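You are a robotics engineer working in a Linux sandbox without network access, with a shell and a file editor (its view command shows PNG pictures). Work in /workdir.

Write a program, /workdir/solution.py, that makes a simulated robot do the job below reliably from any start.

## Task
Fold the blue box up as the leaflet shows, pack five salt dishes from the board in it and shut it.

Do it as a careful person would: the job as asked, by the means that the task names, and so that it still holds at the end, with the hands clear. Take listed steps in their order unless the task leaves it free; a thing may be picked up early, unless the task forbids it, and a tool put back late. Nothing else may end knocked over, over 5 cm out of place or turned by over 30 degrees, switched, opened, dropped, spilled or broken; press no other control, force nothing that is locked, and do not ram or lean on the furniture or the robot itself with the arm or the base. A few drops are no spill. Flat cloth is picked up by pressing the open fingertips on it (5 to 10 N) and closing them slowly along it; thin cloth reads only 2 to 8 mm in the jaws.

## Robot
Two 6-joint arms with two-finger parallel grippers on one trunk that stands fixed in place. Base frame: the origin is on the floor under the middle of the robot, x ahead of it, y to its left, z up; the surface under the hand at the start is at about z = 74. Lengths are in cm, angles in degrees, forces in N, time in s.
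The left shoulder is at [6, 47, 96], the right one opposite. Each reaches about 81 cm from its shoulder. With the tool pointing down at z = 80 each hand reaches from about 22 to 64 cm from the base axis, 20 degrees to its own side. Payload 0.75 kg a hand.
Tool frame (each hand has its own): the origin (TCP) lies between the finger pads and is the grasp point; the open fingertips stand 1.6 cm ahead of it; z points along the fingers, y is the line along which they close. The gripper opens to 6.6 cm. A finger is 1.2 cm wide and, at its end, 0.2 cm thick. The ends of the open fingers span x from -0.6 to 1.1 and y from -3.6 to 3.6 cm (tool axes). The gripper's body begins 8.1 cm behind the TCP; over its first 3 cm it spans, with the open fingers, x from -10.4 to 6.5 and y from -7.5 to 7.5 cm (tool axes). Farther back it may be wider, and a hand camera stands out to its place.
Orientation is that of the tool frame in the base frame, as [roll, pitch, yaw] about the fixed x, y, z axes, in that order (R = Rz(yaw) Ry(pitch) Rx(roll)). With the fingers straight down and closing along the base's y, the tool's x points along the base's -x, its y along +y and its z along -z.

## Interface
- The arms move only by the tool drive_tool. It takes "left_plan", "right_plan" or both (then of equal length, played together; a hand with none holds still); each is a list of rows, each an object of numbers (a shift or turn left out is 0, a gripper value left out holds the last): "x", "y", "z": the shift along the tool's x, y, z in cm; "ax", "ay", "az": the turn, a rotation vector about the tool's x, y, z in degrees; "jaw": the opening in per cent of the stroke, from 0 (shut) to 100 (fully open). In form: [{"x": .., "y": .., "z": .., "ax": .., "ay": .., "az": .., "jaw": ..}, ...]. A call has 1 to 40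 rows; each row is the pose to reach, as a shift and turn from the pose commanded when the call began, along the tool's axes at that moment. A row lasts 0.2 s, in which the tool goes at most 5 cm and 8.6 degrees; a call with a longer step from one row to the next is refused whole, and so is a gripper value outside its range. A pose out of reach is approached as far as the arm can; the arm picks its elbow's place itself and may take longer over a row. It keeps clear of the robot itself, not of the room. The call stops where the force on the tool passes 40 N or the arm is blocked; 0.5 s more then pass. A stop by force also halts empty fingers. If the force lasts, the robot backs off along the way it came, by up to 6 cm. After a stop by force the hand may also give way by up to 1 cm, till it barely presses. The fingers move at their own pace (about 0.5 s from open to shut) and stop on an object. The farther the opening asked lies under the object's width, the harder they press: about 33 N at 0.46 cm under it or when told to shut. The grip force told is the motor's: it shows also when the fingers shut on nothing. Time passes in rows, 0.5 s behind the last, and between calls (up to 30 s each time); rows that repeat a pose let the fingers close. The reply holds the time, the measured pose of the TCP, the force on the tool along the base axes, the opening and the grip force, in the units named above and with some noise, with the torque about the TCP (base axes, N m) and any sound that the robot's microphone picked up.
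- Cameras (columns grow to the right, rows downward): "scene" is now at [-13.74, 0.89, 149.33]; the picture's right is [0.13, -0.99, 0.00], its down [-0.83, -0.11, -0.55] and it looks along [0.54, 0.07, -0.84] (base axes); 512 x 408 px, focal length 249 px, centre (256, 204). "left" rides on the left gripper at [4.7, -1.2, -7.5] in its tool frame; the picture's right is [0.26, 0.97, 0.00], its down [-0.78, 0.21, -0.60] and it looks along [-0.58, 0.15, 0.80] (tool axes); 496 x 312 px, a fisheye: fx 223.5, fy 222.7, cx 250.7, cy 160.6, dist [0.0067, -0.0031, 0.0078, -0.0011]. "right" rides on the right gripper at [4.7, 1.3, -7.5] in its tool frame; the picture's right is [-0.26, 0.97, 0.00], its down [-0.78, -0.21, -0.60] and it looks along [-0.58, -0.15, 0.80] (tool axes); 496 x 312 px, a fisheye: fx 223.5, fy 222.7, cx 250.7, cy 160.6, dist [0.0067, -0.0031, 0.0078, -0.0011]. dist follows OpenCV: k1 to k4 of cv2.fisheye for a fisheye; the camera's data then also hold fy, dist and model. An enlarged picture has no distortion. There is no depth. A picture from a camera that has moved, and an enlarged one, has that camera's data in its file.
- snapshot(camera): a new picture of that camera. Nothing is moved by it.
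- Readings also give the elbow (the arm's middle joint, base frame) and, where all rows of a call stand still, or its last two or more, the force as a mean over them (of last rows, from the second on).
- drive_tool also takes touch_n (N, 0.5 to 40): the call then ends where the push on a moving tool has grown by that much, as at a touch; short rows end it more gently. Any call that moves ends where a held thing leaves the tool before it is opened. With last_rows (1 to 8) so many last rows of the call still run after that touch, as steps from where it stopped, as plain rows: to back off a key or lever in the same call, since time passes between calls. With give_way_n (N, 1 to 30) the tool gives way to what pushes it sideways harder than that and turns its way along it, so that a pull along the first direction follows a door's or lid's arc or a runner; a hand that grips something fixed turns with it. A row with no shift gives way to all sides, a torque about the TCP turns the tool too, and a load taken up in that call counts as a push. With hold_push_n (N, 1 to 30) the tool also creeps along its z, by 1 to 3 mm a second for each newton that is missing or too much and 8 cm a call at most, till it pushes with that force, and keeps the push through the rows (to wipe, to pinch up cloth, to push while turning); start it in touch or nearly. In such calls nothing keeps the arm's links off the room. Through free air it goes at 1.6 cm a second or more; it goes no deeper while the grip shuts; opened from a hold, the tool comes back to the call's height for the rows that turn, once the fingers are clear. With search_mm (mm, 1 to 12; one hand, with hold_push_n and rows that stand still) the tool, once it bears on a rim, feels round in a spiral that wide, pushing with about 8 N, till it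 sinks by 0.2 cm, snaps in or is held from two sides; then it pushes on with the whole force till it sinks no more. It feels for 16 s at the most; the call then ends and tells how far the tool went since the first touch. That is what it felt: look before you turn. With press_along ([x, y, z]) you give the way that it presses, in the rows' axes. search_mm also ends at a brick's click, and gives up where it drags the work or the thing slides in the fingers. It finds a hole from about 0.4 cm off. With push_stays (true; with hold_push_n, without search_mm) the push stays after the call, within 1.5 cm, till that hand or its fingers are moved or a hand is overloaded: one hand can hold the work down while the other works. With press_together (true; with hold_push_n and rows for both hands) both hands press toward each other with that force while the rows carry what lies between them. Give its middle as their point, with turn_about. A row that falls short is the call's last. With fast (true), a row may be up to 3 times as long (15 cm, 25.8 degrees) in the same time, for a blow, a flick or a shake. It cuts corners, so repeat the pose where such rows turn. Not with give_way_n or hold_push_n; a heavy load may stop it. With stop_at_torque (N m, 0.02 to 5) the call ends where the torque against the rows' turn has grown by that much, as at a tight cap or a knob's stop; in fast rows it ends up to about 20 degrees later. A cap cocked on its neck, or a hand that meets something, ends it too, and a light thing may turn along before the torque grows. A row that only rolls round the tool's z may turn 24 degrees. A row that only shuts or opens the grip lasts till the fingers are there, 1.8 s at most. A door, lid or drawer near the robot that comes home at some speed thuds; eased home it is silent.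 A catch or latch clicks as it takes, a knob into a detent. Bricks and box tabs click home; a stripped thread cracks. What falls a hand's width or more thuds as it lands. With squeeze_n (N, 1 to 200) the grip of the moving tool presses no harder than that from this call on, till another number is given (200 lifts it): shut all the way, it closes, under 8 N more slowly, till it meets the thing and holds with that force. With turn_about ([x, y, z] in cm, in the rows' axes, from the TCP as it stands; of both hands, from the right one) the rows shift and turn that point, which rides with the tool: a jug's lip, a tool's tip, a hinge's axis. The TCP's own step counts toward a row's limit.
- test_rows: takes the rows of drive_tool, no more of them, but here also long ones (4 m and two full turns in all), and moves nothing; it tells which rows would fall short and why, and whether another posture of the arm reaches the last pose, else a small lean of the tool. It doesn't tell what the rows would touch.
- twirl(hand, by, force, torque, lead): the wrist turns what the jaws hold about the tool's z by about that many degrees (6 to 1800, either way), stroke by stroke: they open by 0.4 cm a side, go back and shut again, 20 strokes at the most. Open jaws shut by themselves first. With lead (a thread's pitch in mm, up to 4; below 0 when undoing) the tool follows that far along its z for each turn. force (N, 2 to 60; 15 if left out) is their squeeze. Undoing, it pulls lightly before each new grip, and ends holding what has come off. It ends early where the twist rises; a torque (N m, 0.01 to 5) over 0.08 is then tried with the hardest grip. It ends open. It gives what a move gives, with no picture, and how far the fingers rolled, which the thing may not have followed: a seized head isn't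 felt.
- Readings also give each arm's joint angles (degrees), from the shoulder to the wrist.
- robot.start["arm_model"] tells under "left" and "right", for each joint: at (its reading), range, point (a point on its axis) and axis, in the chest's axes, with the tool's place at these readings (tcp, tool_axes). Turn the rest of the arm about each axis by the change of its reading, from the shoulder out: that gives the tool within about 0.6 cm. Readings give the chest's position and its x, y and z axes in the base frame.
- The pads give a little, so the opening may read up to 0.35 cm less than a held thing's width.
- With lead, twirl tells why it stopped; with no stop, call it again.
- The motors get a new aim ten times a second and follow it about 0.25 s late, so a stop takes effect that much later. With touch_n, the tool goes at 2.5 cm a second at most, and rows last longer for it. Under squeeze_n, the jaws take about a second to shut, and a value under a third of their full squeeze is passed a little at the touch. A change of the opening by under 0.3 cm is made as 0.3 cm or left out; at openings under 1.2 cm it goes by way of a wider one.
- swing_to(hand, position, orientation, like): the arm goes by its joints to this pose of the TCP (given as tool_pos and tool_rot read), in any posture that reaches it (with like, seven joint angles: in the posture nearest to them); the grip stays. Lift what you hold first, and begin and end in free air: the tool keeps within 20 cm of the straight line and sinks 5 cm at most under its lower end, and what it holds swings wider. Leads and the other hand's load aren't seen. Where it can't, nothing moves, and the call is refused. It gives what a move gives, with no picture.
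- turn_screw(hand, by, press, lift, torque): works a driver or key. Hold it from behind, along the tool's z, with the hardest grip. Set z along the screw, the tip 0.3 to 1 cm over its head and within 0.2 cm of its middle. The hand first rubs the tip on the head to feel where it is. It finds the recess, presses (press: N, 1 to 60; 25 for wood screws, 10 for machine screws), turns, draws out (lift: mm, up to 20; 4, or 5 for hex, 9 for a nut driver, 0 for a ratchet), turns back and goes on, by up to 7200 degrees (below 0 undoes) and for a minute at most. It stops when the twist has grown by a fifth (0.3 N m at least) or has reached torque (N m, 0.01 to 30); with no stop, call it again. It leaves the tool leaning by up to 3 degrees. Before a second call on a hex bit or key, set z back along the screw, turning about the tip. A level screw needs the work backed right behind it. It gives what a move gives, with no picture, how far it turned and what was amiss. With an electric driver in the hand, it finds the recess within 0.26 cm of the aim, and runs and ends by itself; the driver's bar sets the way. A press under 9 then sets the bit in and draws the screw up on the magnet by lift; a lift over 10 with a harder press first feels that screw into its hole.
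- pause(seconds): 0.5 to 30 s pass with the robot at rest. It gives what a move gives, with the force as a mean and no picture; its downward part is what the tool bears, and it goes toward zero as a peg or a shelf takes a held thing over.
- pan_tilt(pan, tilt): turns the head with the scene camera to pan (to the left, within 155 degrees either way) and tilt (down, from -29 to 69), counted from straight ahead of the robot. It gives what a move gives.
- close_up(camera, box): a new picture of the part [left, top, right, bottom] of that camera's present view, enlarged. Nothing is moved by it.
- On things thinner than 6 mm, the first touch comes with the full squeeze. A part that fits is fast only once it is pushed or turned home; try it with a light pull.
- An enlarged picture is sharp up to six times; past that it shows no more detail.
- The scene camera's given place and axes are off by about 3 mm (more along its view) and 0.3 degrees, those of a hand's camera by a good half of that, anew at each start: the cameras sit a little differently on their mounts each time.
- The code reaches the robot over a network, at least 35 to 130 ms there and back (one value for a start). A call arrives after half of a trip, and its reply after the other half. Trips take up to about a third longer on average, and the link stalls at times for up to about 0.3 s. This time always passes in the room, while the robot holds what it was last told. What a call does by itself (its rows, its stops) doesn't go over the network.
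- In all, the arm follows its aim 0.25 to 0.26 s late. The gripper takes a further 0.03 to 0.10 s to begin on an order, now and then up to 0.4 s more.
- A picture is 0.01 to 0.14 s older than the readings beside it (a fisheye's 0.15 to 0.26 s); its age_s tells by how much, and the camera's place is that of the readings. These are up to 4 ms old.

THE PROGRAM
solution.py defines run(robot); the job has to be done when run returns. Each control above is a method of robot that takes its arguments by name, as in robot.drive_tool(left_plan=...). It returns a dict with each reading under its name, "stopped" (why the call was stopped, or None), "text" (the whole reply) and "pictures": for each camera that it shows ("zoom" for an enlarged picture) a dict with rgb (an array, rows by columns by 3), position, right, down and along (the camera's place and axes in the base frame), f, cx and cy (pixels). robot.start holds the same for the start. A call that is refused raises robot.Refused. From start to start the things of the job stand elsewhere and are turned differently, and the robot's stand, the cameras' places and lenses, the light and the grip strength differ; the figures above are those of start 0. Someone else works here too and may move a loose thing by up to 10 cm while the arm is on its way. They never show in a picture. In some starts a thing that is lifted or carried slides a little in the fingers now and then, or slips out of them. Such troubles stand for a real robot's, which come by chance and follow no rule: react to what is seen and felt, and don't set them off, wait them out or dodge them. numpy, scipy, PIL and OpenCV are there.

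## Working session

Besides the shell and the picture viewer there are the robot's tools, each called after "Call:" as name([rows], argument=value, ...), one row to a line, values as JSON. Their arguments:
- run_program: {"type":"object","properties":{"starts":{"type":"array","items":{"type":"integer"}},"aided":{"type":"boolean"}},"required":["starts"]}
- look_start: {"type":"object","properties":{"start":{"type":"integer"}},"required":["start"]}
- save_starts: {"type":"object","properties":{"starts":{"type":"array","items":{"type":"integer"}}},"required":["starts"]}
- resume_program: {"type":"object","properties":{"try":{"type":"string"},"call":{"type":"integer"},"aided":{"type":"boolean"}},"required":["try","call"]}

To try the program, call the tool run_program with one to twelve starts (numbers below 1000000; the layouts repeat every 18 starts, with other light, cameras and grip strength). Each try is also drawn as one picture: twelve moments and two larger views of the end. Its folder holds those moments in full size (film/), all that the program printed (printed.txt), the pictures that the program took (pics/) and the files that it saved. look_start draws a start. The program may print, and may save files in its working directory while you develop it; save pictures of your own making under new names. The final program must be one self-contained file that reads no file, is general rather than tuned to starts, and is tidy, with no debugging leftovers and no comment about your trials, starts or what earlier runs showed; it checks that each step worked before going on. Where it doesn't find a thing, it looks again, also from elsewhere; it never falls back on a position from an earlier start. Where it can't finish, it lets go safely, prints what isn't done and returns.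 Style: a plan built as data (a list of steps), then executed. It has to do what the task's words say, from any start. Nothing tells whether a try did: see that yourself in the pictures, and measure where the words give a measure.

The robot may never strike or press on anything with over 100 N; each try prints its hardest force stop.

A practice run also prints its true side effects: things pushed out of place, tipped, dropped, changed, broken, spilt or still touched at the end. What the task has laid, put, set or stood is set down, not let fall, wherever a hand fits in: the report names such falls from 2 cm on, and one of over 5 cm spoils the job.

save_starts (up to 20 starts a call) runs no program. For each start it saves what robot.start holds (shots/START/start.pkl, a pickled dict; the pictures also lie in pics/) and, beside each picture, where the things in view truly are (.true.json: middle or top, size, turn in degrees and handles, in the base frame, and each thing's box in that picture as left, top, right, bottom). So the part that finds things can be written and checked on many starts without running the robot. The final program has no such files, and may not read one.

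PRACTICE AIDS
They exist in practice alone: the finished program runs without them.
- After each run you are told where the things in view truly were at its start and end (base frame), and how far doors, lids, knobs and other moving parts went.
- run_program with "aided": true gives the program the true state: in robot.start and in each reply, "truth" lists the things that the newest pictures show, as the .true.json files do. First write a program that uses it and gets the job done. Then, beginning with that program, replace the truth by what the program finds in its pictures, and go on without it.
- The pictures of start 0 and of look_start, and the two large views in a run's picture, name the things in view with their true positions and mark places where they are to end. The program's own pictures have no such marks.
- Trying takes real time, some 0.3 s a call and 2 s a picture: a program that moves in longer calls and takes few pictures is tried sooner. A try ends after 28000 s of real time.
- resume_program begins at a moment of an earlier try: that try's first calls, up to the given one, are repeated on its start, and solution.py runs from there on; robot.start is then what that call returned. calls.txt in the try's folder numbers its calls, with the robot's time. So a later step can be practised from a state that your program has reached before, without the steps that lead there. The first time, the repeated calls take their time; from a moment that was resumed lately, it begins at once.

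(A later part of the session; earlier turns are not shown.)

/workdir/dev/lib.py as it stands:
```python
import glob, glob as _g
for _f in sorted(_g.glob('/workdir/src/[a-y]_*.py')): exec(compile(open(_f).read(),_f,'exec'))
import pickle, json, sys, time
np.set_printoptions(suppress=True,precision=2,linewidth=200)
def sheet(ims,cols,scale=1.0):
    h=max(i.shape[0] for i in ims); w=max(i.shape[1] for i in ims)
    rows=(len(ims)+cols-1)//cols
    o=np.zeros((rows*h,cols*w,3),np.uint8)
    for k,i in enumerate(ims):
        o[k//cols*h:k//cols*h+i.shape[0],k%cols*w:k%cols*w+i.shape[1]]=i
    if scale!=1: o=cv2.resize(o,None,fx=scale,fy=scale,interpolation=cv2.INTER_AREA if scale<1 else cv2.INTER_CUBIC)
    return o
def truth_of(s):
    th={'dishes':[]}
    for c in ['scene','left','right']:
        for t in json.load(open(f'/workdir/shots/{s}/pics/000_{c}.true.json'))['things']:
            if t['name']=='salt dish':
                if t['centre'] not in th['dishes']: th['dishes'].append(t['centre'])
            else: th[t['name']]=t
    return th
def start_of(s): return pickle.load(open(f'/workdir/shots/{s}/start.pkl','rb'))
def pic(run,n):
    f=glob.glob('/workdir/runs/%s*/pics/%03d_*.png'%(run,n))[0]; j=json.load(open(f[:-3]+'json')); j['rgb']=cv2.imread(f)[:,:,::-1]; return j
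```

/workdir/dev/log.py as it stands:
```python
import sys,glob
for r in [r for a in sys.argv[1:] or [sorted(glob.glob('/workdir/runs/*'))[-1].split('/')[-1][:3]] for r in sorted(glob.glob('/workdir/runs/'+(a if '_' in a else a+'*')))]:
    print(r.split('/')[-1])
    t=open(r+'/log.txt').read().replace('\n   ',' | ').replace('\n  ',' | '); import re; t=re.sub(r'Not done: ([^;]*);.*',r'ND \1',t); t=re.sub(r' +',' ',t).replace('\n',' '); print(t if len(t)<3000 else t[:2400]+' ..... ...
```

```bash
cd /workdir && cat src/b_arm.py src/e_rig.py
```

```text
# ---------------------------------------------------------------- the arms

SIDES = ("left", "right")
SIGN = {"left": 1, "right": -1}
UPPER_ARM, FOREARM, WRIST_TO_TCP = vec(6, 0, 30), 30.0, 19.97
JOINT_LOW, JOINT_HIGH = vec(-172, -100, 6, -172, -100, -172), vec(172, 68, 172, 172, 122, 172)
TIP = frame(p=(0.25, 0, 1.6))       # midway between the fingertips, in the tool frame
STROKE = 6.6
STICTION = vec(0.14, 1.2, 0.4, 0.12, 0.27, 0.15)        # by how much a moving joint trails its aim
STIFFNESS = vec(75, 460, 400, 135, 65, 18)              # of the joints, N cm per degree


def read_pose(reply, side):
    R = Rotation.from_euler("xyz", reply[side + "_tool_rot"], degrees=True).as_matrix()
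    return frame(R, reply[side + "_tool_pos"])


def camera_frame(picture):
    axes = np.c_[picture["right"], picture["down"], picture["along"]]
    return frame(Rotation.from_matrix(axes).as_matrix(), picture["position"])


class Arm:
    """One arm: its kinematics, what it was last told, and the errors of its readings."""

    def __init__(self, side, start):
        self.side, self.spin = side, -SIGN[side]
        self.shoulder = vec(*start["arm_model"][side]["point"][1]) + np.round(start["chest position"], 1)
        self.command = read_pose(start, side)
        self.camera = inverse(self.command) @ camera_frame(start["pictures"][side])
        self.offset = np.zeros(6)       # true joint angles less the readings
        self.mount = np.zeros(6)        # true place of the hand camera on its mount
        self.bias = np.zeros(6)         # further lead that the joints need, whichever way they move
        self.drag = np.zeros(6)         # and the part of it that changes with the way
        self.sense = np.zeros(6)        # the way each joint moved last
        self.read(start)
        self.goal = self.joints         # the readings it was last sent to
        self.push = np.zeros(3)         # the force it was last told to exert
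        self.opening = self.gap         # the opening it was last told

    def read(self, reply):
        self.joints = np.delete(vec(*reply[self.side + "_joint angles"]), 2)
        finer = self.solve(read_pose(reply, self.side), self.joints)
        if finer is not None and np.abs(finer - self.joints).max() < 1.0:
            self.joints = finer
        self.gap = reply[self.side + "_finger_gap"]
        self.force = vec(*reply[self.side + "_contact_force"])

    def links(self, q):
        """Elbow, wrist and tool frame at joint angles q."""
        R = rot_z(self.spin * q[0]) @ rot_y(q[1])
        elbow = self.shoulder + R @ UPPER_ARM
        R = R @ rot_y(q[2]) @ rot_z(self.spin * q[3])
        wrist = elbow + FOREARM * R[:, 2]
        R = R @ rot_y(q[4]) @ rot_z(self.spin * q[5])
        return elbow, wrist, frame(R, wrist + WRIST_TO_TCP * R[:, 2])

    def tool(self, q):
        return self.links(q)[2]

    def solve(self, T, near=None):
        """Joint angles for a tool frame, or None where it is out of reach."""
        w = T[:3, 3] - WRIST_TO_TCP * T[:3, 2] - self.shoulder
        a, b, d = np.linalg.norm(UPPER_ARM), FOREARM, np.linalg.norm(w)
        if not abs(a - b) < d < a + b:
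            return None
        heading, crank = np.degrees(np.arctan2(w[1], w[0])), np.degrees(np.arctan2(UPPER_ARM[0], UPPER_ARM[2]))
        lift = np.degrees(np.arctan2(np.hypot(w[0], w[1]), w[2]) - np.arccos((a * a + d * d - b * b) / (2 * a * d))) - crank
        bend = 180 - np.degrees(np.arccos((a * a + b * b - d * d) / (2 * a * b))) + crank
        M = (rot_z(heading) @ rot_y(lift + bend)).T @ T[:3, :3]
        roll, pitch, twist = np.degrees([np.arctan2(M[1, 2], M[0, 2]), np.arccos(np.clip(M[2, 2], -1, 1)),
                                         np.arctan2(M[2, 1], -M[2, 0])])
        if near is not None and abs(wrap(self.spin * roll - near[3])) > 90:
            roll, pitch, twist = roll + 180, -pitch, twist + 180
        return vec(self.spin * heading, lift, bend, wrap(self.spin * roll), pitch, wrap(self.spin * twist))

    def tip(self, q=None):
        """The true frame of the fingertips."""
        return self.tool((self.joints if q is None else q) + self.offset) @ TIP

    def joints_for(self, tip, near=None):
        """The readings at which the fingertips truly are in this frame."""
        q = self.solve(tip @ inverse(TIP), near)
        return None if q is None else q - self.offset

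    def eye(self, q):
        """The true frame of the hand camera at the readings q."""
        return self.tool(q + self.offset) @ self.camera @ nudge(self.mount)

    def limbs(self, q):
        """Points along the forearm."""
        elbow, wrist, _ = self.links(q)
        return np.linspace(wrist, elbow, 9)

    def ease(self, q):
        """How far the arm is from its limits and its singular postures; 0 at the limit, 1 or more when at ease."""
        span = np.linalg.norm(self.links(q)[1] - self.shoulder)
        return min((59 - span) / 2, (span - 18) / 4, (q[4] - 10) / 6, (q - JOINT_LOW).min() / 4,
                   (JOINT_HIGH - q).min() / 4)

    def resign(self):
        """Take the present posture as the one that was asked for."""
        self.command, self.sense = self.tool(self.joints), np.zeros(6)

    def give(self, q, force):
        """By how much the aims must lead for the fingertips to push with this force."""
        if not np.any(force):
            return np.zeros(6)
        slope = np.array([self.tip(q + d)[:3, 3] - self.tip(q - d)[:3, 3] for d in 0.5 * np.eye(6)])
        return np.degrees(slope @ force) / STIFFNESS

    def lead(self, q):
        """By how much the aims must lead against friction and sag; the shoulder's share grows with the reach."""
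        reach = np.linalg.norm((self.links(q)[1] - self.shoulder)[:2]) - 45
        shoulder = (0.019 * self.sense[1] - 0.027) * reach - 0.35
        return self.sense * (STICTION + self.drag) + self.bias + vec(0, shoulder, 0, 0, 0, 0)

    def aims(self, path, forces):
        """Motor aims along a path of readings."""
        aims, turned = [], self.joints
        for q, force in zip(path, forces):
            step = q - turned
            moves = (step * self.sense > 0) | (np.abs(step) > 0.08)
            self.sense = np.where(moves, np.sign(step), self.sense)
            turned = np.where(moves, q, turned)
            aims.append(q + self.lead(q) + self.give(q, force))
        self.goal = path[-1]
        return aims

    def learn(self, before, joints):
        """Take up what is left between goal and reading, in the given joints."""
        left = np.clip(self.goal - self.joints, -1.0, 1.0)
        telling = (np.abs(self.joints - before) > 0.1) | (left * self.sense > 0)
        left = left * telling * joints
        self.bias += 0.5 * left
        self.drag = np.clip(self.drag + 0.2 * left * self.sense, -0.5 * STICTION, 0.5 * STICTION)


def hand(heading, lean=0.0, bank=0.0):
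    """Fingers down, the hand camera looking toward `heading`; the fingertips lead that way by `lean`
    and to its left by `bank`."""
    return rot_z(heading) @ rot_y(-lean) @ rot((bank, 0, 0)) @ np.diag([-1.0, 1, -1])


# ---------------------------------------------------------------- moving

FREE, LOADED, PRESSING = np.ones(6), vec(0, 1, 1, 0, 0, 0), np.zeros(6)     # the joints that correct their aims
ROW_KEYS = ("x", "y", "z", "ax", "ay", "az")
OTHER = {"left": "right", "right": "left"}

# A place on a hand's way: the fingertips' frame, the opening, the push, and the box's shape at that moment.
Way = namedtuple("Way", "pose gap force box", defaults=(np.zeros(3), None))


class Blocked(Trouble):
    """A move was stopped on its way."""


def plan_rows(arm, aims, gaps):
    """The rows for these aims, long steps split, and for each row the aim that it leads to."""
    rows, index, last = [], [], arm.command
    for k, (q, gap) in enumerate(zip(aims, gaps)):
        pose = arm.tool(q)
        distance, angle = apart(last, pose)
        count = int(max(distance / 4.7, angle / 8.2)) + 1
        for part in range(1, count + 1):
            step = inverse(arm.command) @ blend(last, pose, part / count)
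            rows.append(dict(zip(ROW_KEYS, map(float, np.r_[step[:3, 3], rotvec(step[:3, :3])])),
                             jaw=float(np.clip(100 * gap / STROKE, 0, 100))))
            index.append(k)
        last = pose
    return rows, index


class Rig:
    """Both arms, moved one at a time along tracks of (readings, opening, push)."""

    def __init__(self, robot):
        self.robot = robot
        self.arms = {side: Arm(side, robot.start) for side in SIDES}
        self.heard, self.slipped = "", False

    def take(self, reply):
        for arm in self.arms.values():
            arm.read(reply)
        self.heard += "".join(re.findall(r"heard:(.*)", reply["text"]))

    def wait(self, seconds):
        self.take(self.robot.pause(seconds=seconds))

    def drive(self, side, track, mode):
        """One call. Returns the number of the track's points that were reached."""
        arm = self.arms[side]
        path, gaps, forces = zip(*track)
        aims, before = arm.aims(path, forces), arm.joints
        rows, index = plan_rows(arm, aims, gaps)
        reply = self.robot.drive_tool(**{side + "_plan": rows})
        self.take(reply)
        short = re.search(r"out of reach.*?row (\d+)", reply["text"])
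        if not reply["stopped"] and not short:
            arm.command, arm.opening, arm.push = arm.tool(aims[-1]), gaps[-1], forces[-1]
            arm.strain = aims[-1] - arm.joints - arm.lead(arm.goal)
            arm.learn(before, mode)
            return len(track)
        self.slipped = "left the tool" in (reply["stopped"] or "")
        row = short or re.search(r"row (\d+)", reply["stopped"])
        last = index[min(int(row.group(1)), len(index)) - 1] if row else len(track) - 1
        arm.goal, arm.opening, arm.push = arm.joints, gaps[last], np.zeros(3)
        arm.command = arm.tool(arm.joints + arm.lead(arm.joints))
        if reply["stopped"]:
            for each in self.arms.values():
                each.resign()
        if short:
            raise Blocked(f"the {side} hand cannot reach its way")
        return int(np.argmin([apart(arm.tip(q), arm.tip())[0] for q in path[:last + 1]]))

    def play(self, side, track, mode, stops=2):
        """Follow a track; after a stop by force the other hand takes up its work again and the rest goes slower."""
        while track:
            done = self.drive(side, track[:34], mode)
            stopped, track = done < len(track[:34]), track[done:]
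            if stopped:
                other = self.arms[OTHER[side]]
                self.drive(OTHER[side], [(other.goal, other.opening, share * other.push) for share in (0.3, 0.7, 1)],
                           PRESSING)
                stops -= 0.3 if self.slipped else 1
                if stops < 0:
                    raise Blocked(f"the {side} hand meets too much force")
            if stopped and not self.slipped:
                starts = [self.arms[side].goal] + [point[0] for point in track]
                track = [(q, *point[1:]) for start, point in zip(starts, track)
                         for q in ((start + point[0]) / 2, point[0])]

    def track(self, side, ways, speed):
        arm = self.arms[side]
        last, q, track = Way(arm.tip(arm.goal), arm.opening, arm.push), arm.goal, []
        for way in ways:
            distance, angle = apart(last.pose, way.pose)
            seconds = max(distance / speed, angle / 25, abs(way.gap - last.gap) / 8,
                          np.linalg.norm(way.force - last.force) / 20)
            for t in np.linspace(0, 1, max(1, int(np.ceil(seconds / 0.2))) + 1)[1:]:
                q = arm.joints_for(blend(last.pose, way.pose, t))
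                if q is None:
                    raise Blocked(f"the {side} hand cannot reach its way")
                track.append((q, last.gap + t * (way.gap - last.gap), last.force + t * (way.force - last.force)))
            last = way
        return track

    def go(self, side, ways, speed=10.0, mode=FREE, settle=0, dwell=0):
        """Move straight from way to way; returns by how much the fingertips miss the last one."""
        arm, track = self.arms[side], self.track(side, ways, speed)
        self.play(side, track + track[-1:] * dwell, mode)
        for _ in range(settle):
            if apart(arm.tip(), ways[-1].pose)[0] > 0.1:
                self.play(side, track[-1:], mode)
        return arm.tip()[:3, 3] - ways[-1].pose[:3, 3]


# ---------------------------------------------------------------- keeping clear

PLATE_EDGE, PLATE_TOP = 17.5, 83.3      # the plate that the arms stand on
AMPLE = 1.5                             # clearance that counts as enough


def arm_cloud(arm, ways):
    """What an arm takes up along its ways: points of the hand and of the forearm's axis."""
    return (np.concatenate([apply(way.pose, hand_points(way.gap)) for way in ways]),
            np.concatenate([arm.limbs(arm.joints_for(way.pose)) for way in ways]))


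def clearance(arm, ways, table, things, other=None, touched=(), needed=-np.inf):
    """The least room that an arm has along its ways, in cm, its ease counted in; ends early once below `needed`.
    `things` are points to keep off, `other` is the other arm's cloud; the fingers may meet the `touched` panels."""
    least = AMPLE
    postures = [arm.joints_for(way.pose) for way in ways]
    if any(q is None for q in postures):
        return -np.inf
    least = min(least, AMPLE * min(arm.ease(q) for q in postures))
    for way, q in zip(ways, postures):
        if least < needed:
            break
        limbs, points = arm.limbs(q), apply(way.pose, hand_points(way.gap))
        middle = apply(way.pose, (0, 0, -10))
        true_and_read = np.r_[points, apply(arm.tool(q) @ TIP, hand_points(way.gap))]
        rooms = [np.maximum(true_and_read[:, 0] - PLATE_EDGE, true_and_read[:, 2] - PLATE_TOP).min() - 0.7,
                 points[-len(BODY):, 2].min() - table]
        cloud = things if other is None else np.r_[things, other[0]]
        near = cloud[np.linalg.norm(cloud - middle, axis=1) < 16]
        if len(near):
            rooms.append(np.min(hand_distance(way.pose, way.gap, near)))
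        if other is not None:
            rooms.append(np.min(hand_distance(way.pose, way.gap, other[1])) - LINK_RADIUS)
            rooms.append(cdist(limbs, other[1]).min() - 2 * LINK_RADIUS)
        rooms.append(cdist(limbs, cloud[::3]).min() - LINK_RADIUS)
        if way.box is not None:
            card, meant = way.box.points(touched)
            fingers, body = hand_distance(way.pose, way.gap, card)
            rooms += [body.min(), fingers[~meant].min() + (0.0 if not touched else 0.2 if "floor" == touched[0] else 1.0)]
        least = min(least, *rooms)
    return least
```

```bash
cd /workdir && cat src/f_bench.py; grep -n "NOTE\|out of reach" runs/118_start70/printed.txt | cut -c1-400 | head; sed -n 205,215p runs/118_start70/calls.txt | cut -c1-300
```

```text
# ---------------------------------------------------------------- the work bench

# A piece of work for one hand: the ways in, through the work and out again, and the panels that it may touch.
Stroke = namedtuple("Stroke", "enter work leave touched")
ROOMY = 1.0         # a posture with this clearance is taken without a further search


def all_ways(stroke):
    return stroke.enter + stroke.work + stroke.leave


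def flipped(stroke, turn):
    """The same stroke with the hand turned about its fingers."""
    def flip(ways):
        return [way._replace(pose=way.pose @ frame(rot_z(turn))) for way in ways]

    return Stroke(flip(stroke.enter), flip(stroke.work), flip(stroke.leave), stroke.touched)


class Moved(Trouble):
    """A thing is no longer where the step was planned for."""


class Cramped(Trouble):
    """A hand has no room for its work where the box is now."""


class Bench(Watcher):
    """Hands that find their way among the things on the table."""

    def __init__(self, robot):
        super().__init__(robot)
        self.holding = dict.fromkeys(SIDES)     # the way at which a hand presses on the card
        self.caution = 0.0                      # further room that is wanted after a move was blocked

    def here(self, side):
        arm = self.arms[side]
        return Way(arm.tip(arm.goal), arm.opening)

    def room(self, side, ways, other=None, touched=(), needed=-np.inf):
        return clearance(self.arms[side], ways, self.table, self.things, other, touched, needed)

    def choose(self, side, make, variants, other=None, enough=ROOMY, least=-0.3):
        """The first variant whose stroke has room enough, else the one with the most."""
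        best = (least, None)
        for variant in variants:
            stroke = make(*variant)
            room = self.room(side, all_ways(stroke), other, stroke.touched, best[0])
            if room > best[0]:
                best = room, variant
            if room >= min(enough + self.caution, AMPLE):
                break
        if best[1] is None:
            raise Cramped(f"the {side} hand has no room for its work")
        self.note(side, make.__name__, best)
        return best[1]

    def above(self, way, height=7.0):
        """The same way with the lower fingertip lifted to a height over the table."""
        lowest = way.pose[2, 3] - abs(way.pose[2, 1]) * way.gap / 2
        return Way(shifted(way.pose, max(1.0, self.table + height - lowest) * Z_AXIS), way.gap, box=way.box)

    def route(self, side, goal):
        """The roomiest of some routes through the air, with its clearance."""
        arm, start = self.arms[side], self.here(side)
        q0, q1 = arm.goal, arm.joints_for(goal.pose)
        other = arm_cloud(self.arms[OTHER[side]], [self.here(OTHER[side])])
        count = int(max(apart(start.pose, goal.pose)[0] / 2.5, np.abs(q1 - q0).max() / 8)) + 3
        best = (-np.inf, None)
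        for lift, straight in product((0, 4, 9, 15), (1, 0)):
            ways = []
            for t in np.linspace(0, 1, count + 1)[1:]:
                pose = arm.tip(q0 + t * (q1 - q0))
                line = start.pose[:3, 3] + t * (goal.pose[:3, 3] - start.pose[:3, 3])
                rise = lift * min(1, 4 * t, 4 - 4 * t) * Z_AXIS
                ways.append(Way(shifted(pose, straight * (line - pose[:3, 3]) + rise), goal.gap, box=self.box))
            room = self.room(side, ways[:-1], other, needed=best[0])
            if room > best[0]:
                best = room, ways
            if room >= ROOMY:
                break
        return best

    def travel(self, side, goal):
        self.let_go(side)
        room, ways = self.route(side, goal)
        if room < 0.3 and not self.holding[OTHER[side]]:
            self.park(OTHER[side])
            room, ways = self.route(side, goal)
        if room < -0.3:
            raise Cramped(f"the {side} hand finds no way through")
        self.go(side, ways, speed=14)

    def box_stays(self):
        """Look again; tells whether the box is still where the plan took it to be."""
        planned = self.box.pose
        self.look()
        distance, angle = apart(planned, self.box.pose)
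        return distance < 1.2 and angle < 5

    def approach(self, side, goal):
        self.travel(side, goal)
        if not self.box_stays():
            raise Moved("the box keeps moving")

    def park(self, side):
        """Take a hand out of the way, and out of the scene camera's view of the box."""
        s = SIGN[side]
        goal = Way(frame(hand(-30 * s), (36, 48 * s, self.table + 17)), self.arms[side].opening)
        if apart(self.here(side).pose, goal.pose)[0] > 1:
            self.let_go(side)
            self.go(side, self.route(side, goal)[1], speed=14)

    def park_both(self):
        for side in reversed(SIDES):
            self.park(side)

    # -------------------------------------------- holding the card down

    def pressing(self, x, y, heading, lean, bank, gap, boxes, touched, z=CARD):
        """Fingertips on the card that lies on the table, while the box takes the given shapes."""
        pose = frame(self.box.hand(heading, lean, bank), self.box.at(x, y, z))
        pose = shifted(pose, (pose[2, 3] - apply(pose, hand_points(gap))[:, 2].min()) * Z_AXIS)
        down = Way(pose, gap, box=self.box)
        return Stroke([self.above(down), self.above(down, z + 1.0)], [down._replace(box=box) for box in boxes], [], touched)

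    def press(self, side, stroke, force):
        other = arm_cloud(self.arms[OTHER[side]], [self.here(OTHER[side])])
        if self.room(side, [way._replace(box=None) for way in stroke.enter], other) < ROOMY:
            self.park(OTHER[side])
        self.approach(side, stroke.enter[0])
        self.go(side, stroke.enter[1:], settle=1)
        down = stroke.work[0]
        self.go(side, [down, Way(down.pose, down.gap, -force * Z_AXIS)], speed=2, mode=PRESSING)
        self.holding[side] = stroke

    def let_go(self, side):
        stroke, self.holding[side] = self.holding[side], None
        if stroke:
            self.go(side, stroke.enter[::-1], speed=12, mode=PRESSING)

    def bearing(self, side, point):
        """The way from an arm's shoulder to a point, in degrees from the box's x."""
        way = (point - self.arms[side].shoulder) @ self.box.pose[:3, :3]
        return np.degrees(np.arctan2(way[1], way[0]))

    def hold_for(self, worker, stroke, spots, panels=(), force=15.0):
        """Let the other hand hold the card down at the first of the spots that leaves room for the stroke."""
        side, touched = OTHER[worker], ("floor", *panels)
        other = arm_cloud(self.arms[worker], all_ways(stroke)[::2] + stroke.work[-1:])
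        boxes = [way.box for way in stroke.work[::-4]]
        now = self.holding[side]
        if now and now.touched == touched and min(
                np.linalg.norm(now.work[0].pose[:3, 3] - self.box.at(*spot, CARD)) for spot in spots) < 1.5:
            if self.room(side, [now.work[0]._replace(box=box) for box in boxes], other, touched) >= 0.7 * ROOMY:
                return

        def holder(gap, spot, turn, lean):
            return self.pressing(*spot, self.bearing(side, self.box.at(*spot, 0)) + turn, lean, 0, gap, boxes, touched)

        variant = self.choose(side, holder, product((STROKE, 3.5), spots, (0, 25, -25, 50, -50), (12, 24, 30, 36, 42, 0)), other)
        self.let_go(worker)
        self.press(side, holder(*variant), force)

    # -------------------------------------------- folding with one finger

    def finger_way(self, box, name, spot, R, which, gap=STROKE, off=0.0):
        """One finger at a panel's outer face, or `off` from it, and above the table."""
        pose = shifted(touching(box, name, spot, R, which, gap), -off * box.frames()[name][:3, 2])
        lowest = apply(pose, finger(which, gap)[:14])[:, 2].min()
        return Way(shifted(pose, max(0.0, self.table + 0.2 - lowest) * Z_AXIS), gap, box=box)

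    def begin(self, side, make, variant, speed=10.0):
        """Bring a hand to the start of its work, by a last look from close above it."""
        self.approach(side, make(*variant).enter[0])
        stroke = make(*variant)
        self.go(side, stroke.enter, speed=speed, settle=1)
        return stroke

    def pinch(self, side, way):
        self.go(side, [way], mode=PRESSING, dwell=2)
        if self.arms[side].gap < 0.08:
            raise Blocked("the fingers shut on nothing")

    def perform(self, side, make, variant, wait, speed=4.0):
        stroke = self.begin(side, make, variant)
        if stroke.work[0].gap == 0:
            self.pinch(side, stroke.work[0])
        self.go(side, stroke.work, speed=speed, mode=LOADED)
        self.wait(wait)
        self.check(side)
        self.go(side, stroke.leave, speed=8, mode=LOADED)

    def retreat(self, side):
        """Let go of whatever a hand has, and draw it back along its fingers and up."""
        if self.holding[side]:
            return self.let_go(side)
        arm = self.arms[side]
        now = Way(arm.tip(), min(STROKE, arm.gap + 1.2))
        arm.goal = arm.joints
        back = Way(now.pose @ frame(p=(0, 0, -4)), now.gap)
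        ways = [way for way in (now, back, self.above(back, 12)) if self.room(side, [way]) > -0.5]
        self.go(side, ways or [now], speed=6, mode=PRESSING)
205 439.8 s drive_tool
206 439.9 s close_up
207 442.1 s drive_tool
208 443.0 s drive_tool
209 444.4 s drive_tool
210 449.2 s drive_tool
211 450.4 s drive_tool
212 453.3 s drive_tool
213 455.4 s drive_tool
214 460.3 s drive_tool
215 466.2 s drive_tool
```

```bash
cd /workdir && sed -n 1,200p dev/h2.py; ls runs/118_start70; python3 dev/log.py 118_start70 | tail -30 | cut -c1-600
```

```text
exec(open('/workdir/dev/lib.py').read())
import builtins,os,traceback
_log=open('log.txt','w')
_det=open('detail.txt','w')
def detail(*a): builtins.print(*a,file=_det,flush=True)
def print(*a,**k): builtins.print(*a,file=_log,flush=True); detail(*a)
def things(r):
    T=r.get('truth') or []; return T['things'] if isinstance(T,dict) else T
class Counted:
    def __init__(s,robot,n=0): s.r=robot;s.n=n;s.start=robot.start;s.Refused=robot.Refused;s.T={};s.pics=[];s.dishes=[]
    def __getattr__(s,k):
        f=getattr(s.r,k)
        def call(**kw):
            s.n+=1; r=s.last=f(**kw)
            if k in('snapshot','close_up'):
                s.T.update({t['name']:t for t in things(r)}); s.dishes=[t for t in things(r) if t['name']=='salt dish']
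            extra=[l.replace('heard: ','')[:60] for l in r['text'].split('\n') if k in('drive_tool','pause') and not l.startswith(("time_s","left_","right_","chest","head","left joints","right joints","stops so far","stopped in"))]
            if extra or r['stopped']: print('  NOTE',s.n,re.sub(r'stopped in row (\d+) \((\w)\w+ hand\): the (\w+).*',r'r\1 \2 \3',r['stopped'] or '')[:40],*extra)
            return r
        return call
TN={'front wall':'front','wall top':'top','inner wall':'inner','back wall':'back','left lid wing':'left wing','right lid wing':'right wing','lid flap':'tuck'}
def short(n): return ''.join(w[0] for w in n.split()) if ' ' in n else n
def where(g,b=None): b=b or g.box; return '(%.1f %.1f %.0f)'%(*b.pose[:2,3],rotvec(b.pose[:3,:3])[2])
def true_angles(T): return {TN.get(n[9:],n[9:]):t['now'] for n,t in T.items() if 'now' in t and n.startswith('blue box')}
def true_pose(T,table):
    P=[];Q=[]
    for n,t in T.items():
        loc={'':(0,0),'left side':(0,HALF_Y),'right side':(0,-HALF_Y),'front':(-HALF_X,0),'back':(HALF_X,0)}.get(TN.get(n[9:],n[9:])) if n.startswith('blue box') else None
        if loc is not None: P.append(loc); Q.append((t.get('pivot') or t['centre'])[:2])
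    if len(P)<2: return None
    P=np.array(P,float);Q=np.array(Q);a=P-P.mean(0);b=Q-Q.mean(0)
    R=rot_z(np.degrees(np.arctan2((a[:,0]*b[:,1]-a[:,1]*b[:,0]).sum(),(a*b).sum()))); p=Q.mean(0)-R[:2,:2]@P.mean(0)
    return frame(R,(*p,table))
def pack_view(v): return dict(rgb=v.rgb,f=v.focal[0],fy=v.focal[1],cx=v.centre[0],cy=v.centre[1],model='fisheye' if v.dist is not None else None,dist=v.dist),v.pose
_k=[0]
class Dev(Job):
    cheat=False; verbose=False; record=True; held=False; mag=3.5; focus=(2,0,2); stepname=''
    def note(s,*w):
        if 1:
            (print if s.verbose or w[0] not in SIDES+('calibrated','landed','gap','lower') or w[0] in SIDES and w[2][0]<0.35 else detail)('  ',*[('%.1f %s'%(x[0],[v if isinstance(v,str) else np.round(v,1).tolist() if not (isinstance(v,tuple) and isinstance(v[0],str)) else v for v in x[1]]) if isinstance(x,tuple) else x) for x in w])
    def save(s,name=None):
        d={k:v for k,v in s.__dict__.items() if k not in ('robot','scene','cheat','verbose','held','record','focus','mag') and not callable(v)}
        d['scene_packed']=(dict(pack_view(s.scene)[0],rgb=np.zeros(s.scene.rgb.shape[:2]+(0,))),s.scene.pose)
        pickle.dump((d,s.robot.n),open((name or 'c%d'%s.robot.n)+'.pkl','wb'))
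    def changes(s,A):
        t=' '.join('%s=%.0f'%(short(n),A[n]) for n in CREASES if n in A and abs(A[n]-s.shown.get(n,0))>2.5)
        s.shown.update({n:A[n] for n in A if abs(A[n]-s.shown.get(n,0))>2.5}); return t
    def peek(s,tag='',side=None,cam=None):
        s.robot.T={}; v=s.zoom(s.box.at(*s.focus)[None],57/s.mag/1.0*0.9)
        if cam: v=s.hand_view(cam)
        _k[0]+=1; im=v.rgb[:,:,::-1].copy(); cv2.putText(im,'[%d] %s'%(s.robot.n,tag),(5,20),0,0.6,(0,0,255),2); cv2.imwrite('p%03d.png'%_k[0],im)
        shown,s.shown=s.shown,getattr(s,'dshown',{}); txt='  [%d] p%d %s %s'%(s.robot.n,_k[0],tag,s.changes(true_angles(s.robot.T))); s.dshown,s.shown=s.shown,shown
        if s.robot.T.get('blue box',{}).get('tilt',0)>2: txt+=' TILT %d'%s.robot.T['blue box']['tilt']
        if side: a=s.arms[side]; txt+=' tip %s F %s gap %.2f'%(apply(inverse(s.box.pose),a.tip()[:3,3]),a.force.round(),a.gap)
        (detail if tag=='held' else print)(txt)
    def check(s,side):
        if s.held: s.peek('held',side=side)
    def track_box(s,views,expect,far):
        T=s.robot.T; prior=s.box; A=true_angles(T); pose=true_pose(T,s.table); mine=None
        if pose is not None:
            if not hasattr(s,'fudge'): s.fudge=s.box.pose[:2,3]-pose[:2,3]
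            pose[:2,3]+=s.fudge
        s.known={**getattr(s,'known',prior.angles),**(expect or {}),**A}; true=Box(prior.pose if pose is None else pose,s.known); npiv=sum('blue box'+n in T for n in ('',' left side',' right side',' front wall',' back wall'))
        if s.record:
            pickle.dump(dict(views=[pack_view(v) for v in views],prior=(prior.pose,prior.angles),expect=expect,true=(true.pose,true.angles),known=list(A),T=T,step=s.stepname,
                hands=[(a.tip(),a.gap,a.limbs(a.joints+a.offset)) for a in s.arms.values()],things=(s.board,s.leaflet,s.loose,s.packed)),open('d%04d.pkl'%s.robot.n,'wb'))
        err=''; ok=0
        if s.cheat: s.box=true
        else:
            t0=time.process_time(); ok=super().track_box(views,expect,far); s.cpu=getattr(s,'cpu',0)+time.process_time()-t0
            if T:
                d,a=apart(s.box.pose,true.pose)
                err=' '.join((['pose %.2f %.1f'%(d,a)] if npiv>2 and (d>0.5 or a>1.5) else [])+['%s %.0f/%.0f'%(short(n),s.box.angles[n],A[n]) for n in A if abs(s.box.angles[n]-A[n])>6 and (n in expect or abs(s.box.angles[n]-A[n])>10)])
                key=re.sub(r'[-\d./ ]','',err); err=' ERR '+err if err and key!=getattr(s,'errkey','') else ''; s.errkey=key
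        show=true if npiv>2 else s.box
        d,a=apart(prior.pose,show.pose); txt=(where(s,show)+' ' if d>0.5 or a>2.5 else '')+s.changes(A if T else s.box.angles)+err
        if T.get('blue box',{}).get('tilt',0)>2: txt+=' TILT %d'%T['blue box']['tilt']
        if ok>10: txt+=' MISFIT %d'%ok
        if txt: print('  [%d]'%s.robot.n,txt)
        return ok
    def look(s,expect=None):
        s.robot.T={}; super().look(expect)
    def carry_out(s,step):
        s.stepname=step.name
        if not s.meets(step.need): s.save('s%02d'%PLAN.index(step)); print('%d.%s c%d'%(PLAN.index(step),step.action[0],s.robot.n))
        super().carry_out(step)
    def count_dishes(s):
        super().count_dishes(); true=np.array([t['centre'][:2] for t in s.robot.dishes]).reshape(-1,2)
        mine=np.array([d[:2] for d in s.loose]+[s.box.at(*d)[:2] for d in s.packed]).reshape(-1,2)
        err=cdist(mine,true-0+getattr(s,'fudge',0)).min(1).round(1) if len(true) and len(mine) else ''
        txt='   dishes %d+%d %s'%(len(s.loose),len(s.packed),'err %.1f'%max(err) if len(err) and max(err)>0.6 else '')
        b=s.robot.T.get('board')
        if b:
            e=np.linalg.norm(s.board[:2,3]-getattr(s,'fudge',0)-b['centre'][:2]); y=abs((rotvec(s.board[:3,:3])[2]-b.get('yaw',0)+90)%180-90); detail('   board err %.1f %.0f'%(e,y))
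            if e>1 or y>4: print('   BOARD ERR %.1f %.0f'%(e,y))
        if txt[:20]!=getattr(s,'dtxt',''): print(txt)
        s.dtxt=txt[:20]
    def push_board(s,*a):
        w=getattr(s,a[1])(); super().push_board(*a); t=s.robot.T.get('board',{}); print('   wished',w[:2].round(1),'board',s.board[:2,3].round(1),rotvec(s.board[:3,:3])[2].round(),'true',t.get('centre','')[:2],t.get('yaw'))
    def survey(s):
        super().survey(); print('   box',where(s),'board',s.board[:2,3],rotvec(s.board[:3,:3])[2].round(),'leaflet',s.leaflet[:2,3],rotvec(s.leaflet[:3,:3])[2].round(),len(s.loose))
def load(robot,path,cls=None):
    g=(cls or Dev).__new__(cls or Dev)
    o,n=pickle.load(open(_g.glob('/workdir/runs/%s*/%s.pkl'%tuple(path.split('/')))[0],'rb'))
    p,pose=o.pop('scene_packed'); g.scene=View(dict(p,rgb=np.zeros(p['rgb'].shape[:2]+(3,),np.uint8)),pose)
    g.locked=list(TRAY) if o['box'].angles['back']>8 else []; g.board_home=shifted(o['board'],-o.get('pushed',0))
    g.__dict__.update(o); g.robot=Counted(robot,n); g.shown=dict(g.box.angles)
    return g
def fresh(robot,cls=None):
    c=Counted(robot); g=(cls or Dev)(c); g.shown={}; return g
calls.txt
d0051.pkl
d0056.pkl
d0059.pkl
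d0064.pkl
d0076.pkl
d0078.pkl
d0089.pkl
d0091.pkl
d0101.pkl
d0104.pkl
d0109.pkl
d0123.pkl
d0125.pkl
d0130.pkl
d0142.pkl
d0146.pkl
d0151.pkl
d0162.pkl
d0165.pkl
d0170.pkl
d0182.pkl
d0185.pkl
d0197.pkl
d0200.pkl
d0206.pkl
detail.txt
film
film.png
log.txt
pics
printed.txt
s01.pkl
s02.pkl
s03.pkl
s04.pkl
s05.pkl
s06.pkl
s07.pkl
s08.pkl
solution.py
118_start70
 box (32.2 -14.1 -13) board [40.5 16.5] 87.0 leaflet [61.5 -8. ] -10.0 5 1.peel_side c48 | [76] rs=10 | [89] rs=27 2.fold_side c89 | [101] rs=56 3.crease_by_lever c101 | [123] (33.1 -16.0 -11) ls=23 lw=5 4.fold_side c123 | NOTE 133 r6 l force | [142] ls=93 lfe=-34 lbe=-34 5.fold_side c142 | [162] rs=95 rfe=-43 rbe=-43 6.fold_ear c162 | [182] rs=91 rbe=90 7.fold_ear c182 | right ear 0.1 [152, 12, 180] | [197] rfe=85 8.fold_ear c197 | [206] lw=-0 | NOTE 210 right hand out of reach, approached as far as the arm can: r | trouble the right hand cannot reach its way | NOTE 211 right hand out of reac
```

```bash
cd /workdir && cat dev/res.py dev/x1.py; cat dev/fake.py | head -60; grep -rh "out of reach" runs/*/log.txt runs/*/detail.txt 2>/dev/null | cut -c1-200 | sort | uniq -c | sort -rn | head
```

```text
"""res.py RUNPREFIX STEP [LAST]: a stub that resumes any start of that run at that step (found by the robot's pose)"""
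import sys
run,k=sys.argv[1],int(sys.argv[2]); last=int(sys.argv[3]) if len(sys.argv)>3 else k
extra=sys.argv[4] if len(sys.argv)>4 else 'pass'
open('/workdir/solution.py','w').write(f'''import sys; sys.path.insert(0,'/workdir/dev')
from h2 import *
def run(robot):
    best=None
    for f in glob.glob('/workdir/runs/{run}*/s{k:02d}.pkl'):
        o,n=pickle.load(open(f,'rb'))
        e=sum(np.abs(np.delete(vec(*robot.start[s+"_joint angles"]),2)-o['arms'][s].joints).sum() for s in SIDES)
        if best is None or e<best[0]: best=e,f.split('/')[-2]
    g=load(robot,best[1]+'/s{k:02d}'); g.held=True; print('from',best[1],round(best[0],1))
    {extra}
    try:
        for st in PLAN[{k}:{last}+1]:
            if not g.attempt(st.name,g.carry_out,st): print('FAILED',st.name); break
    except Exception: print(traceback.format_exc()[-900:])
''')
import glob,pickle,re
for f in sorted(glob.glob(f'/workdir/runs/{run}*/log.txt')):
    m=re.search(rf'^{k}\.\w+ c(\d+)',open(f).read(),re.M)
    if m: print(f.split('/')[-2],m.group(1))
def job(g):
    try: g.work_through(PLAN)
    except Exception: print(traceback.format_exc()[-900:])
    print('cpu %.0f of %.0f'%(getattr(g,'cpu',0),time.process_time()))
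"""runs steps against a perfect robot with no physics, to try the planning"""
import sys,os; sys.path.insert(0,'/workdir/dev'); os.chdir('/tmp')
import h2
from h2 import *
h2._log=sys.stdout
from builtins import print
class Fake(Dev):
    calls=rows=looks=0; quiet=True
    def drive(s,side,track,mode):
        a=s.arms[side]; path,gaps,forces=zip(*track); aims=a.aims(path,forces); rows,_=plan_rows(a,aims,gaps); assert len(rows)<=40,len(rows)
        a.command,a.opening,a.push,a.joints,a.gap=a.tool(aims[-1]),gaps[-1],forces[-1],path[-1],(4.0 if gaps[-1]==3.2 else max(0.2,gaps[-1])); s.calls+=1; s.rows+=len(rows); s.heard+='click'; return len(track)
    def wait(s,t): pass
    def peek(s,*a,**k): pass
    def save(s,*a): pass
    def look(s,expect=None):
        s.looks+=1
        if expect:
            s.box=s.box.folded(expect); n=[n for n in s.notes if n[1]=='ear']
            if n: s.box=s.box.folded({list(expect)[0]:settled(n[-1][2][1][0])-2})
    def note(s,*w):
        s.notes.append(w)
        if not s.quiet: Dev.note(s,*w)
    def count_dishes(s): s.take_stock()
    def carry_out(s,step): Job.carry_out(s,step)
    verbose=True
    def hand_view(s,side): pass
    def zoom(s,*a): pass
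    def push_board(s,side,purpose):
        B=s.board; sh=getattr(s,purpose)()
        def fb(v,t,a):
            d=sh*[n for n in s.notes if n[1]=='pushing'][-1][2][1][0]; s.loose=[x+d for x in s.loose]; s.notes.append(('MOVE','board',round(np.linalg.norm(d)))); return shifted(B,d)
        calls=[]
        def near():
            if calls: s.board=fb(0,0,0)
            calls.append(1); s.take_stock()
        s.count_dishes=near
        try: Job.push_board(s,side,purpose)
        finally: del s.count_dishes
    def dishes_in(s,v): return s.loose
    def transfer(s,side,dish,target,*how):
        super().transfer(side,dish,target,*how); s.loose=[d for d in s.loose if d is not dish]; t=target(); s.notes.append(('MOVE',side,how[0]))
        if t[1]>-5: s.loose.append(t)
        else: s.packed.append(apply(inverse(s.box.pose),t))
class NoRobot: start=None; Refused=None
def fake(path):
    g=load(NoRobot,path,Fake); g.notes=[]; g.quiet=False; return g
LAY=pickle.load(open('/workdir/dev/layouts.pkl','rb'))
def layout(s):
    class R: start=start_of(s)
    g=Fake(R); g.notes=[]; t=truth_of(s); b=t['blue box']
    g.box=Box(frame(rot_z(b['yaw']+90),(*b['centre'][:2],74.0))); g.board,g.leaflet=LAY[s]; g.board=g.board_home=shifted(g.board,(0.5,0,0))
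    g.clutter=pickle.load(open('/workdir/dev/clutter.pkl','rb'))[s]; g.loose=[vec(*d[:2],75.2) for d in t['dishes']]; g.take_stock(); g.park_both(); return g
exec(open('/workdir/dev/why.py').read())
def state(k):
    A={}
    for st in PLAN[:k]: A.update(st.expect)
    return A
def at(s,k,x,y,yaw):
    g=layout(s); g.box=Box(frame(rot_z(yaw),(x,y,74))).folded(state(k)); return g
def grab(g,fn,*a):
      2 left hand out of reach, approached as far as the arm can: row 9 (row 9: the arm would meet the robot's body; short by 0.3 cm and 0.0 degrees)
      2 NOTE None ["right hand out of reach, approached as far as the arm can: row 1 (row 1: the arm would meet the robot's body; short by 0.8 cm and 1.0 degrees)"]
      2 NOTE None ["right hand out of reach, approached as far as the arm can: row 1 (row 1: the arm would meet the robot's body; short by 0.4 cm and 0.0 degrees)"]
      2   NOTE 653  right hand out of reach, approached as far as the arm can: r
      2   NOTE 579  left hand out of reach, approached as far as the arm can: ro
      2   NOTE 487  left hand out of reach, approached as far as the arm can: ro
      2   NOTE 412  left hand out of reach, approached as far as the arm can: ro
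      2   NOTE 216  right hand out of reach, approached as far as the arm can: r
      2   NOTE 215  right hand out of reach, approached as far as the arm can: r
      2   NOTE 214  right hand out of reach, approached as far as the arm can: r
```

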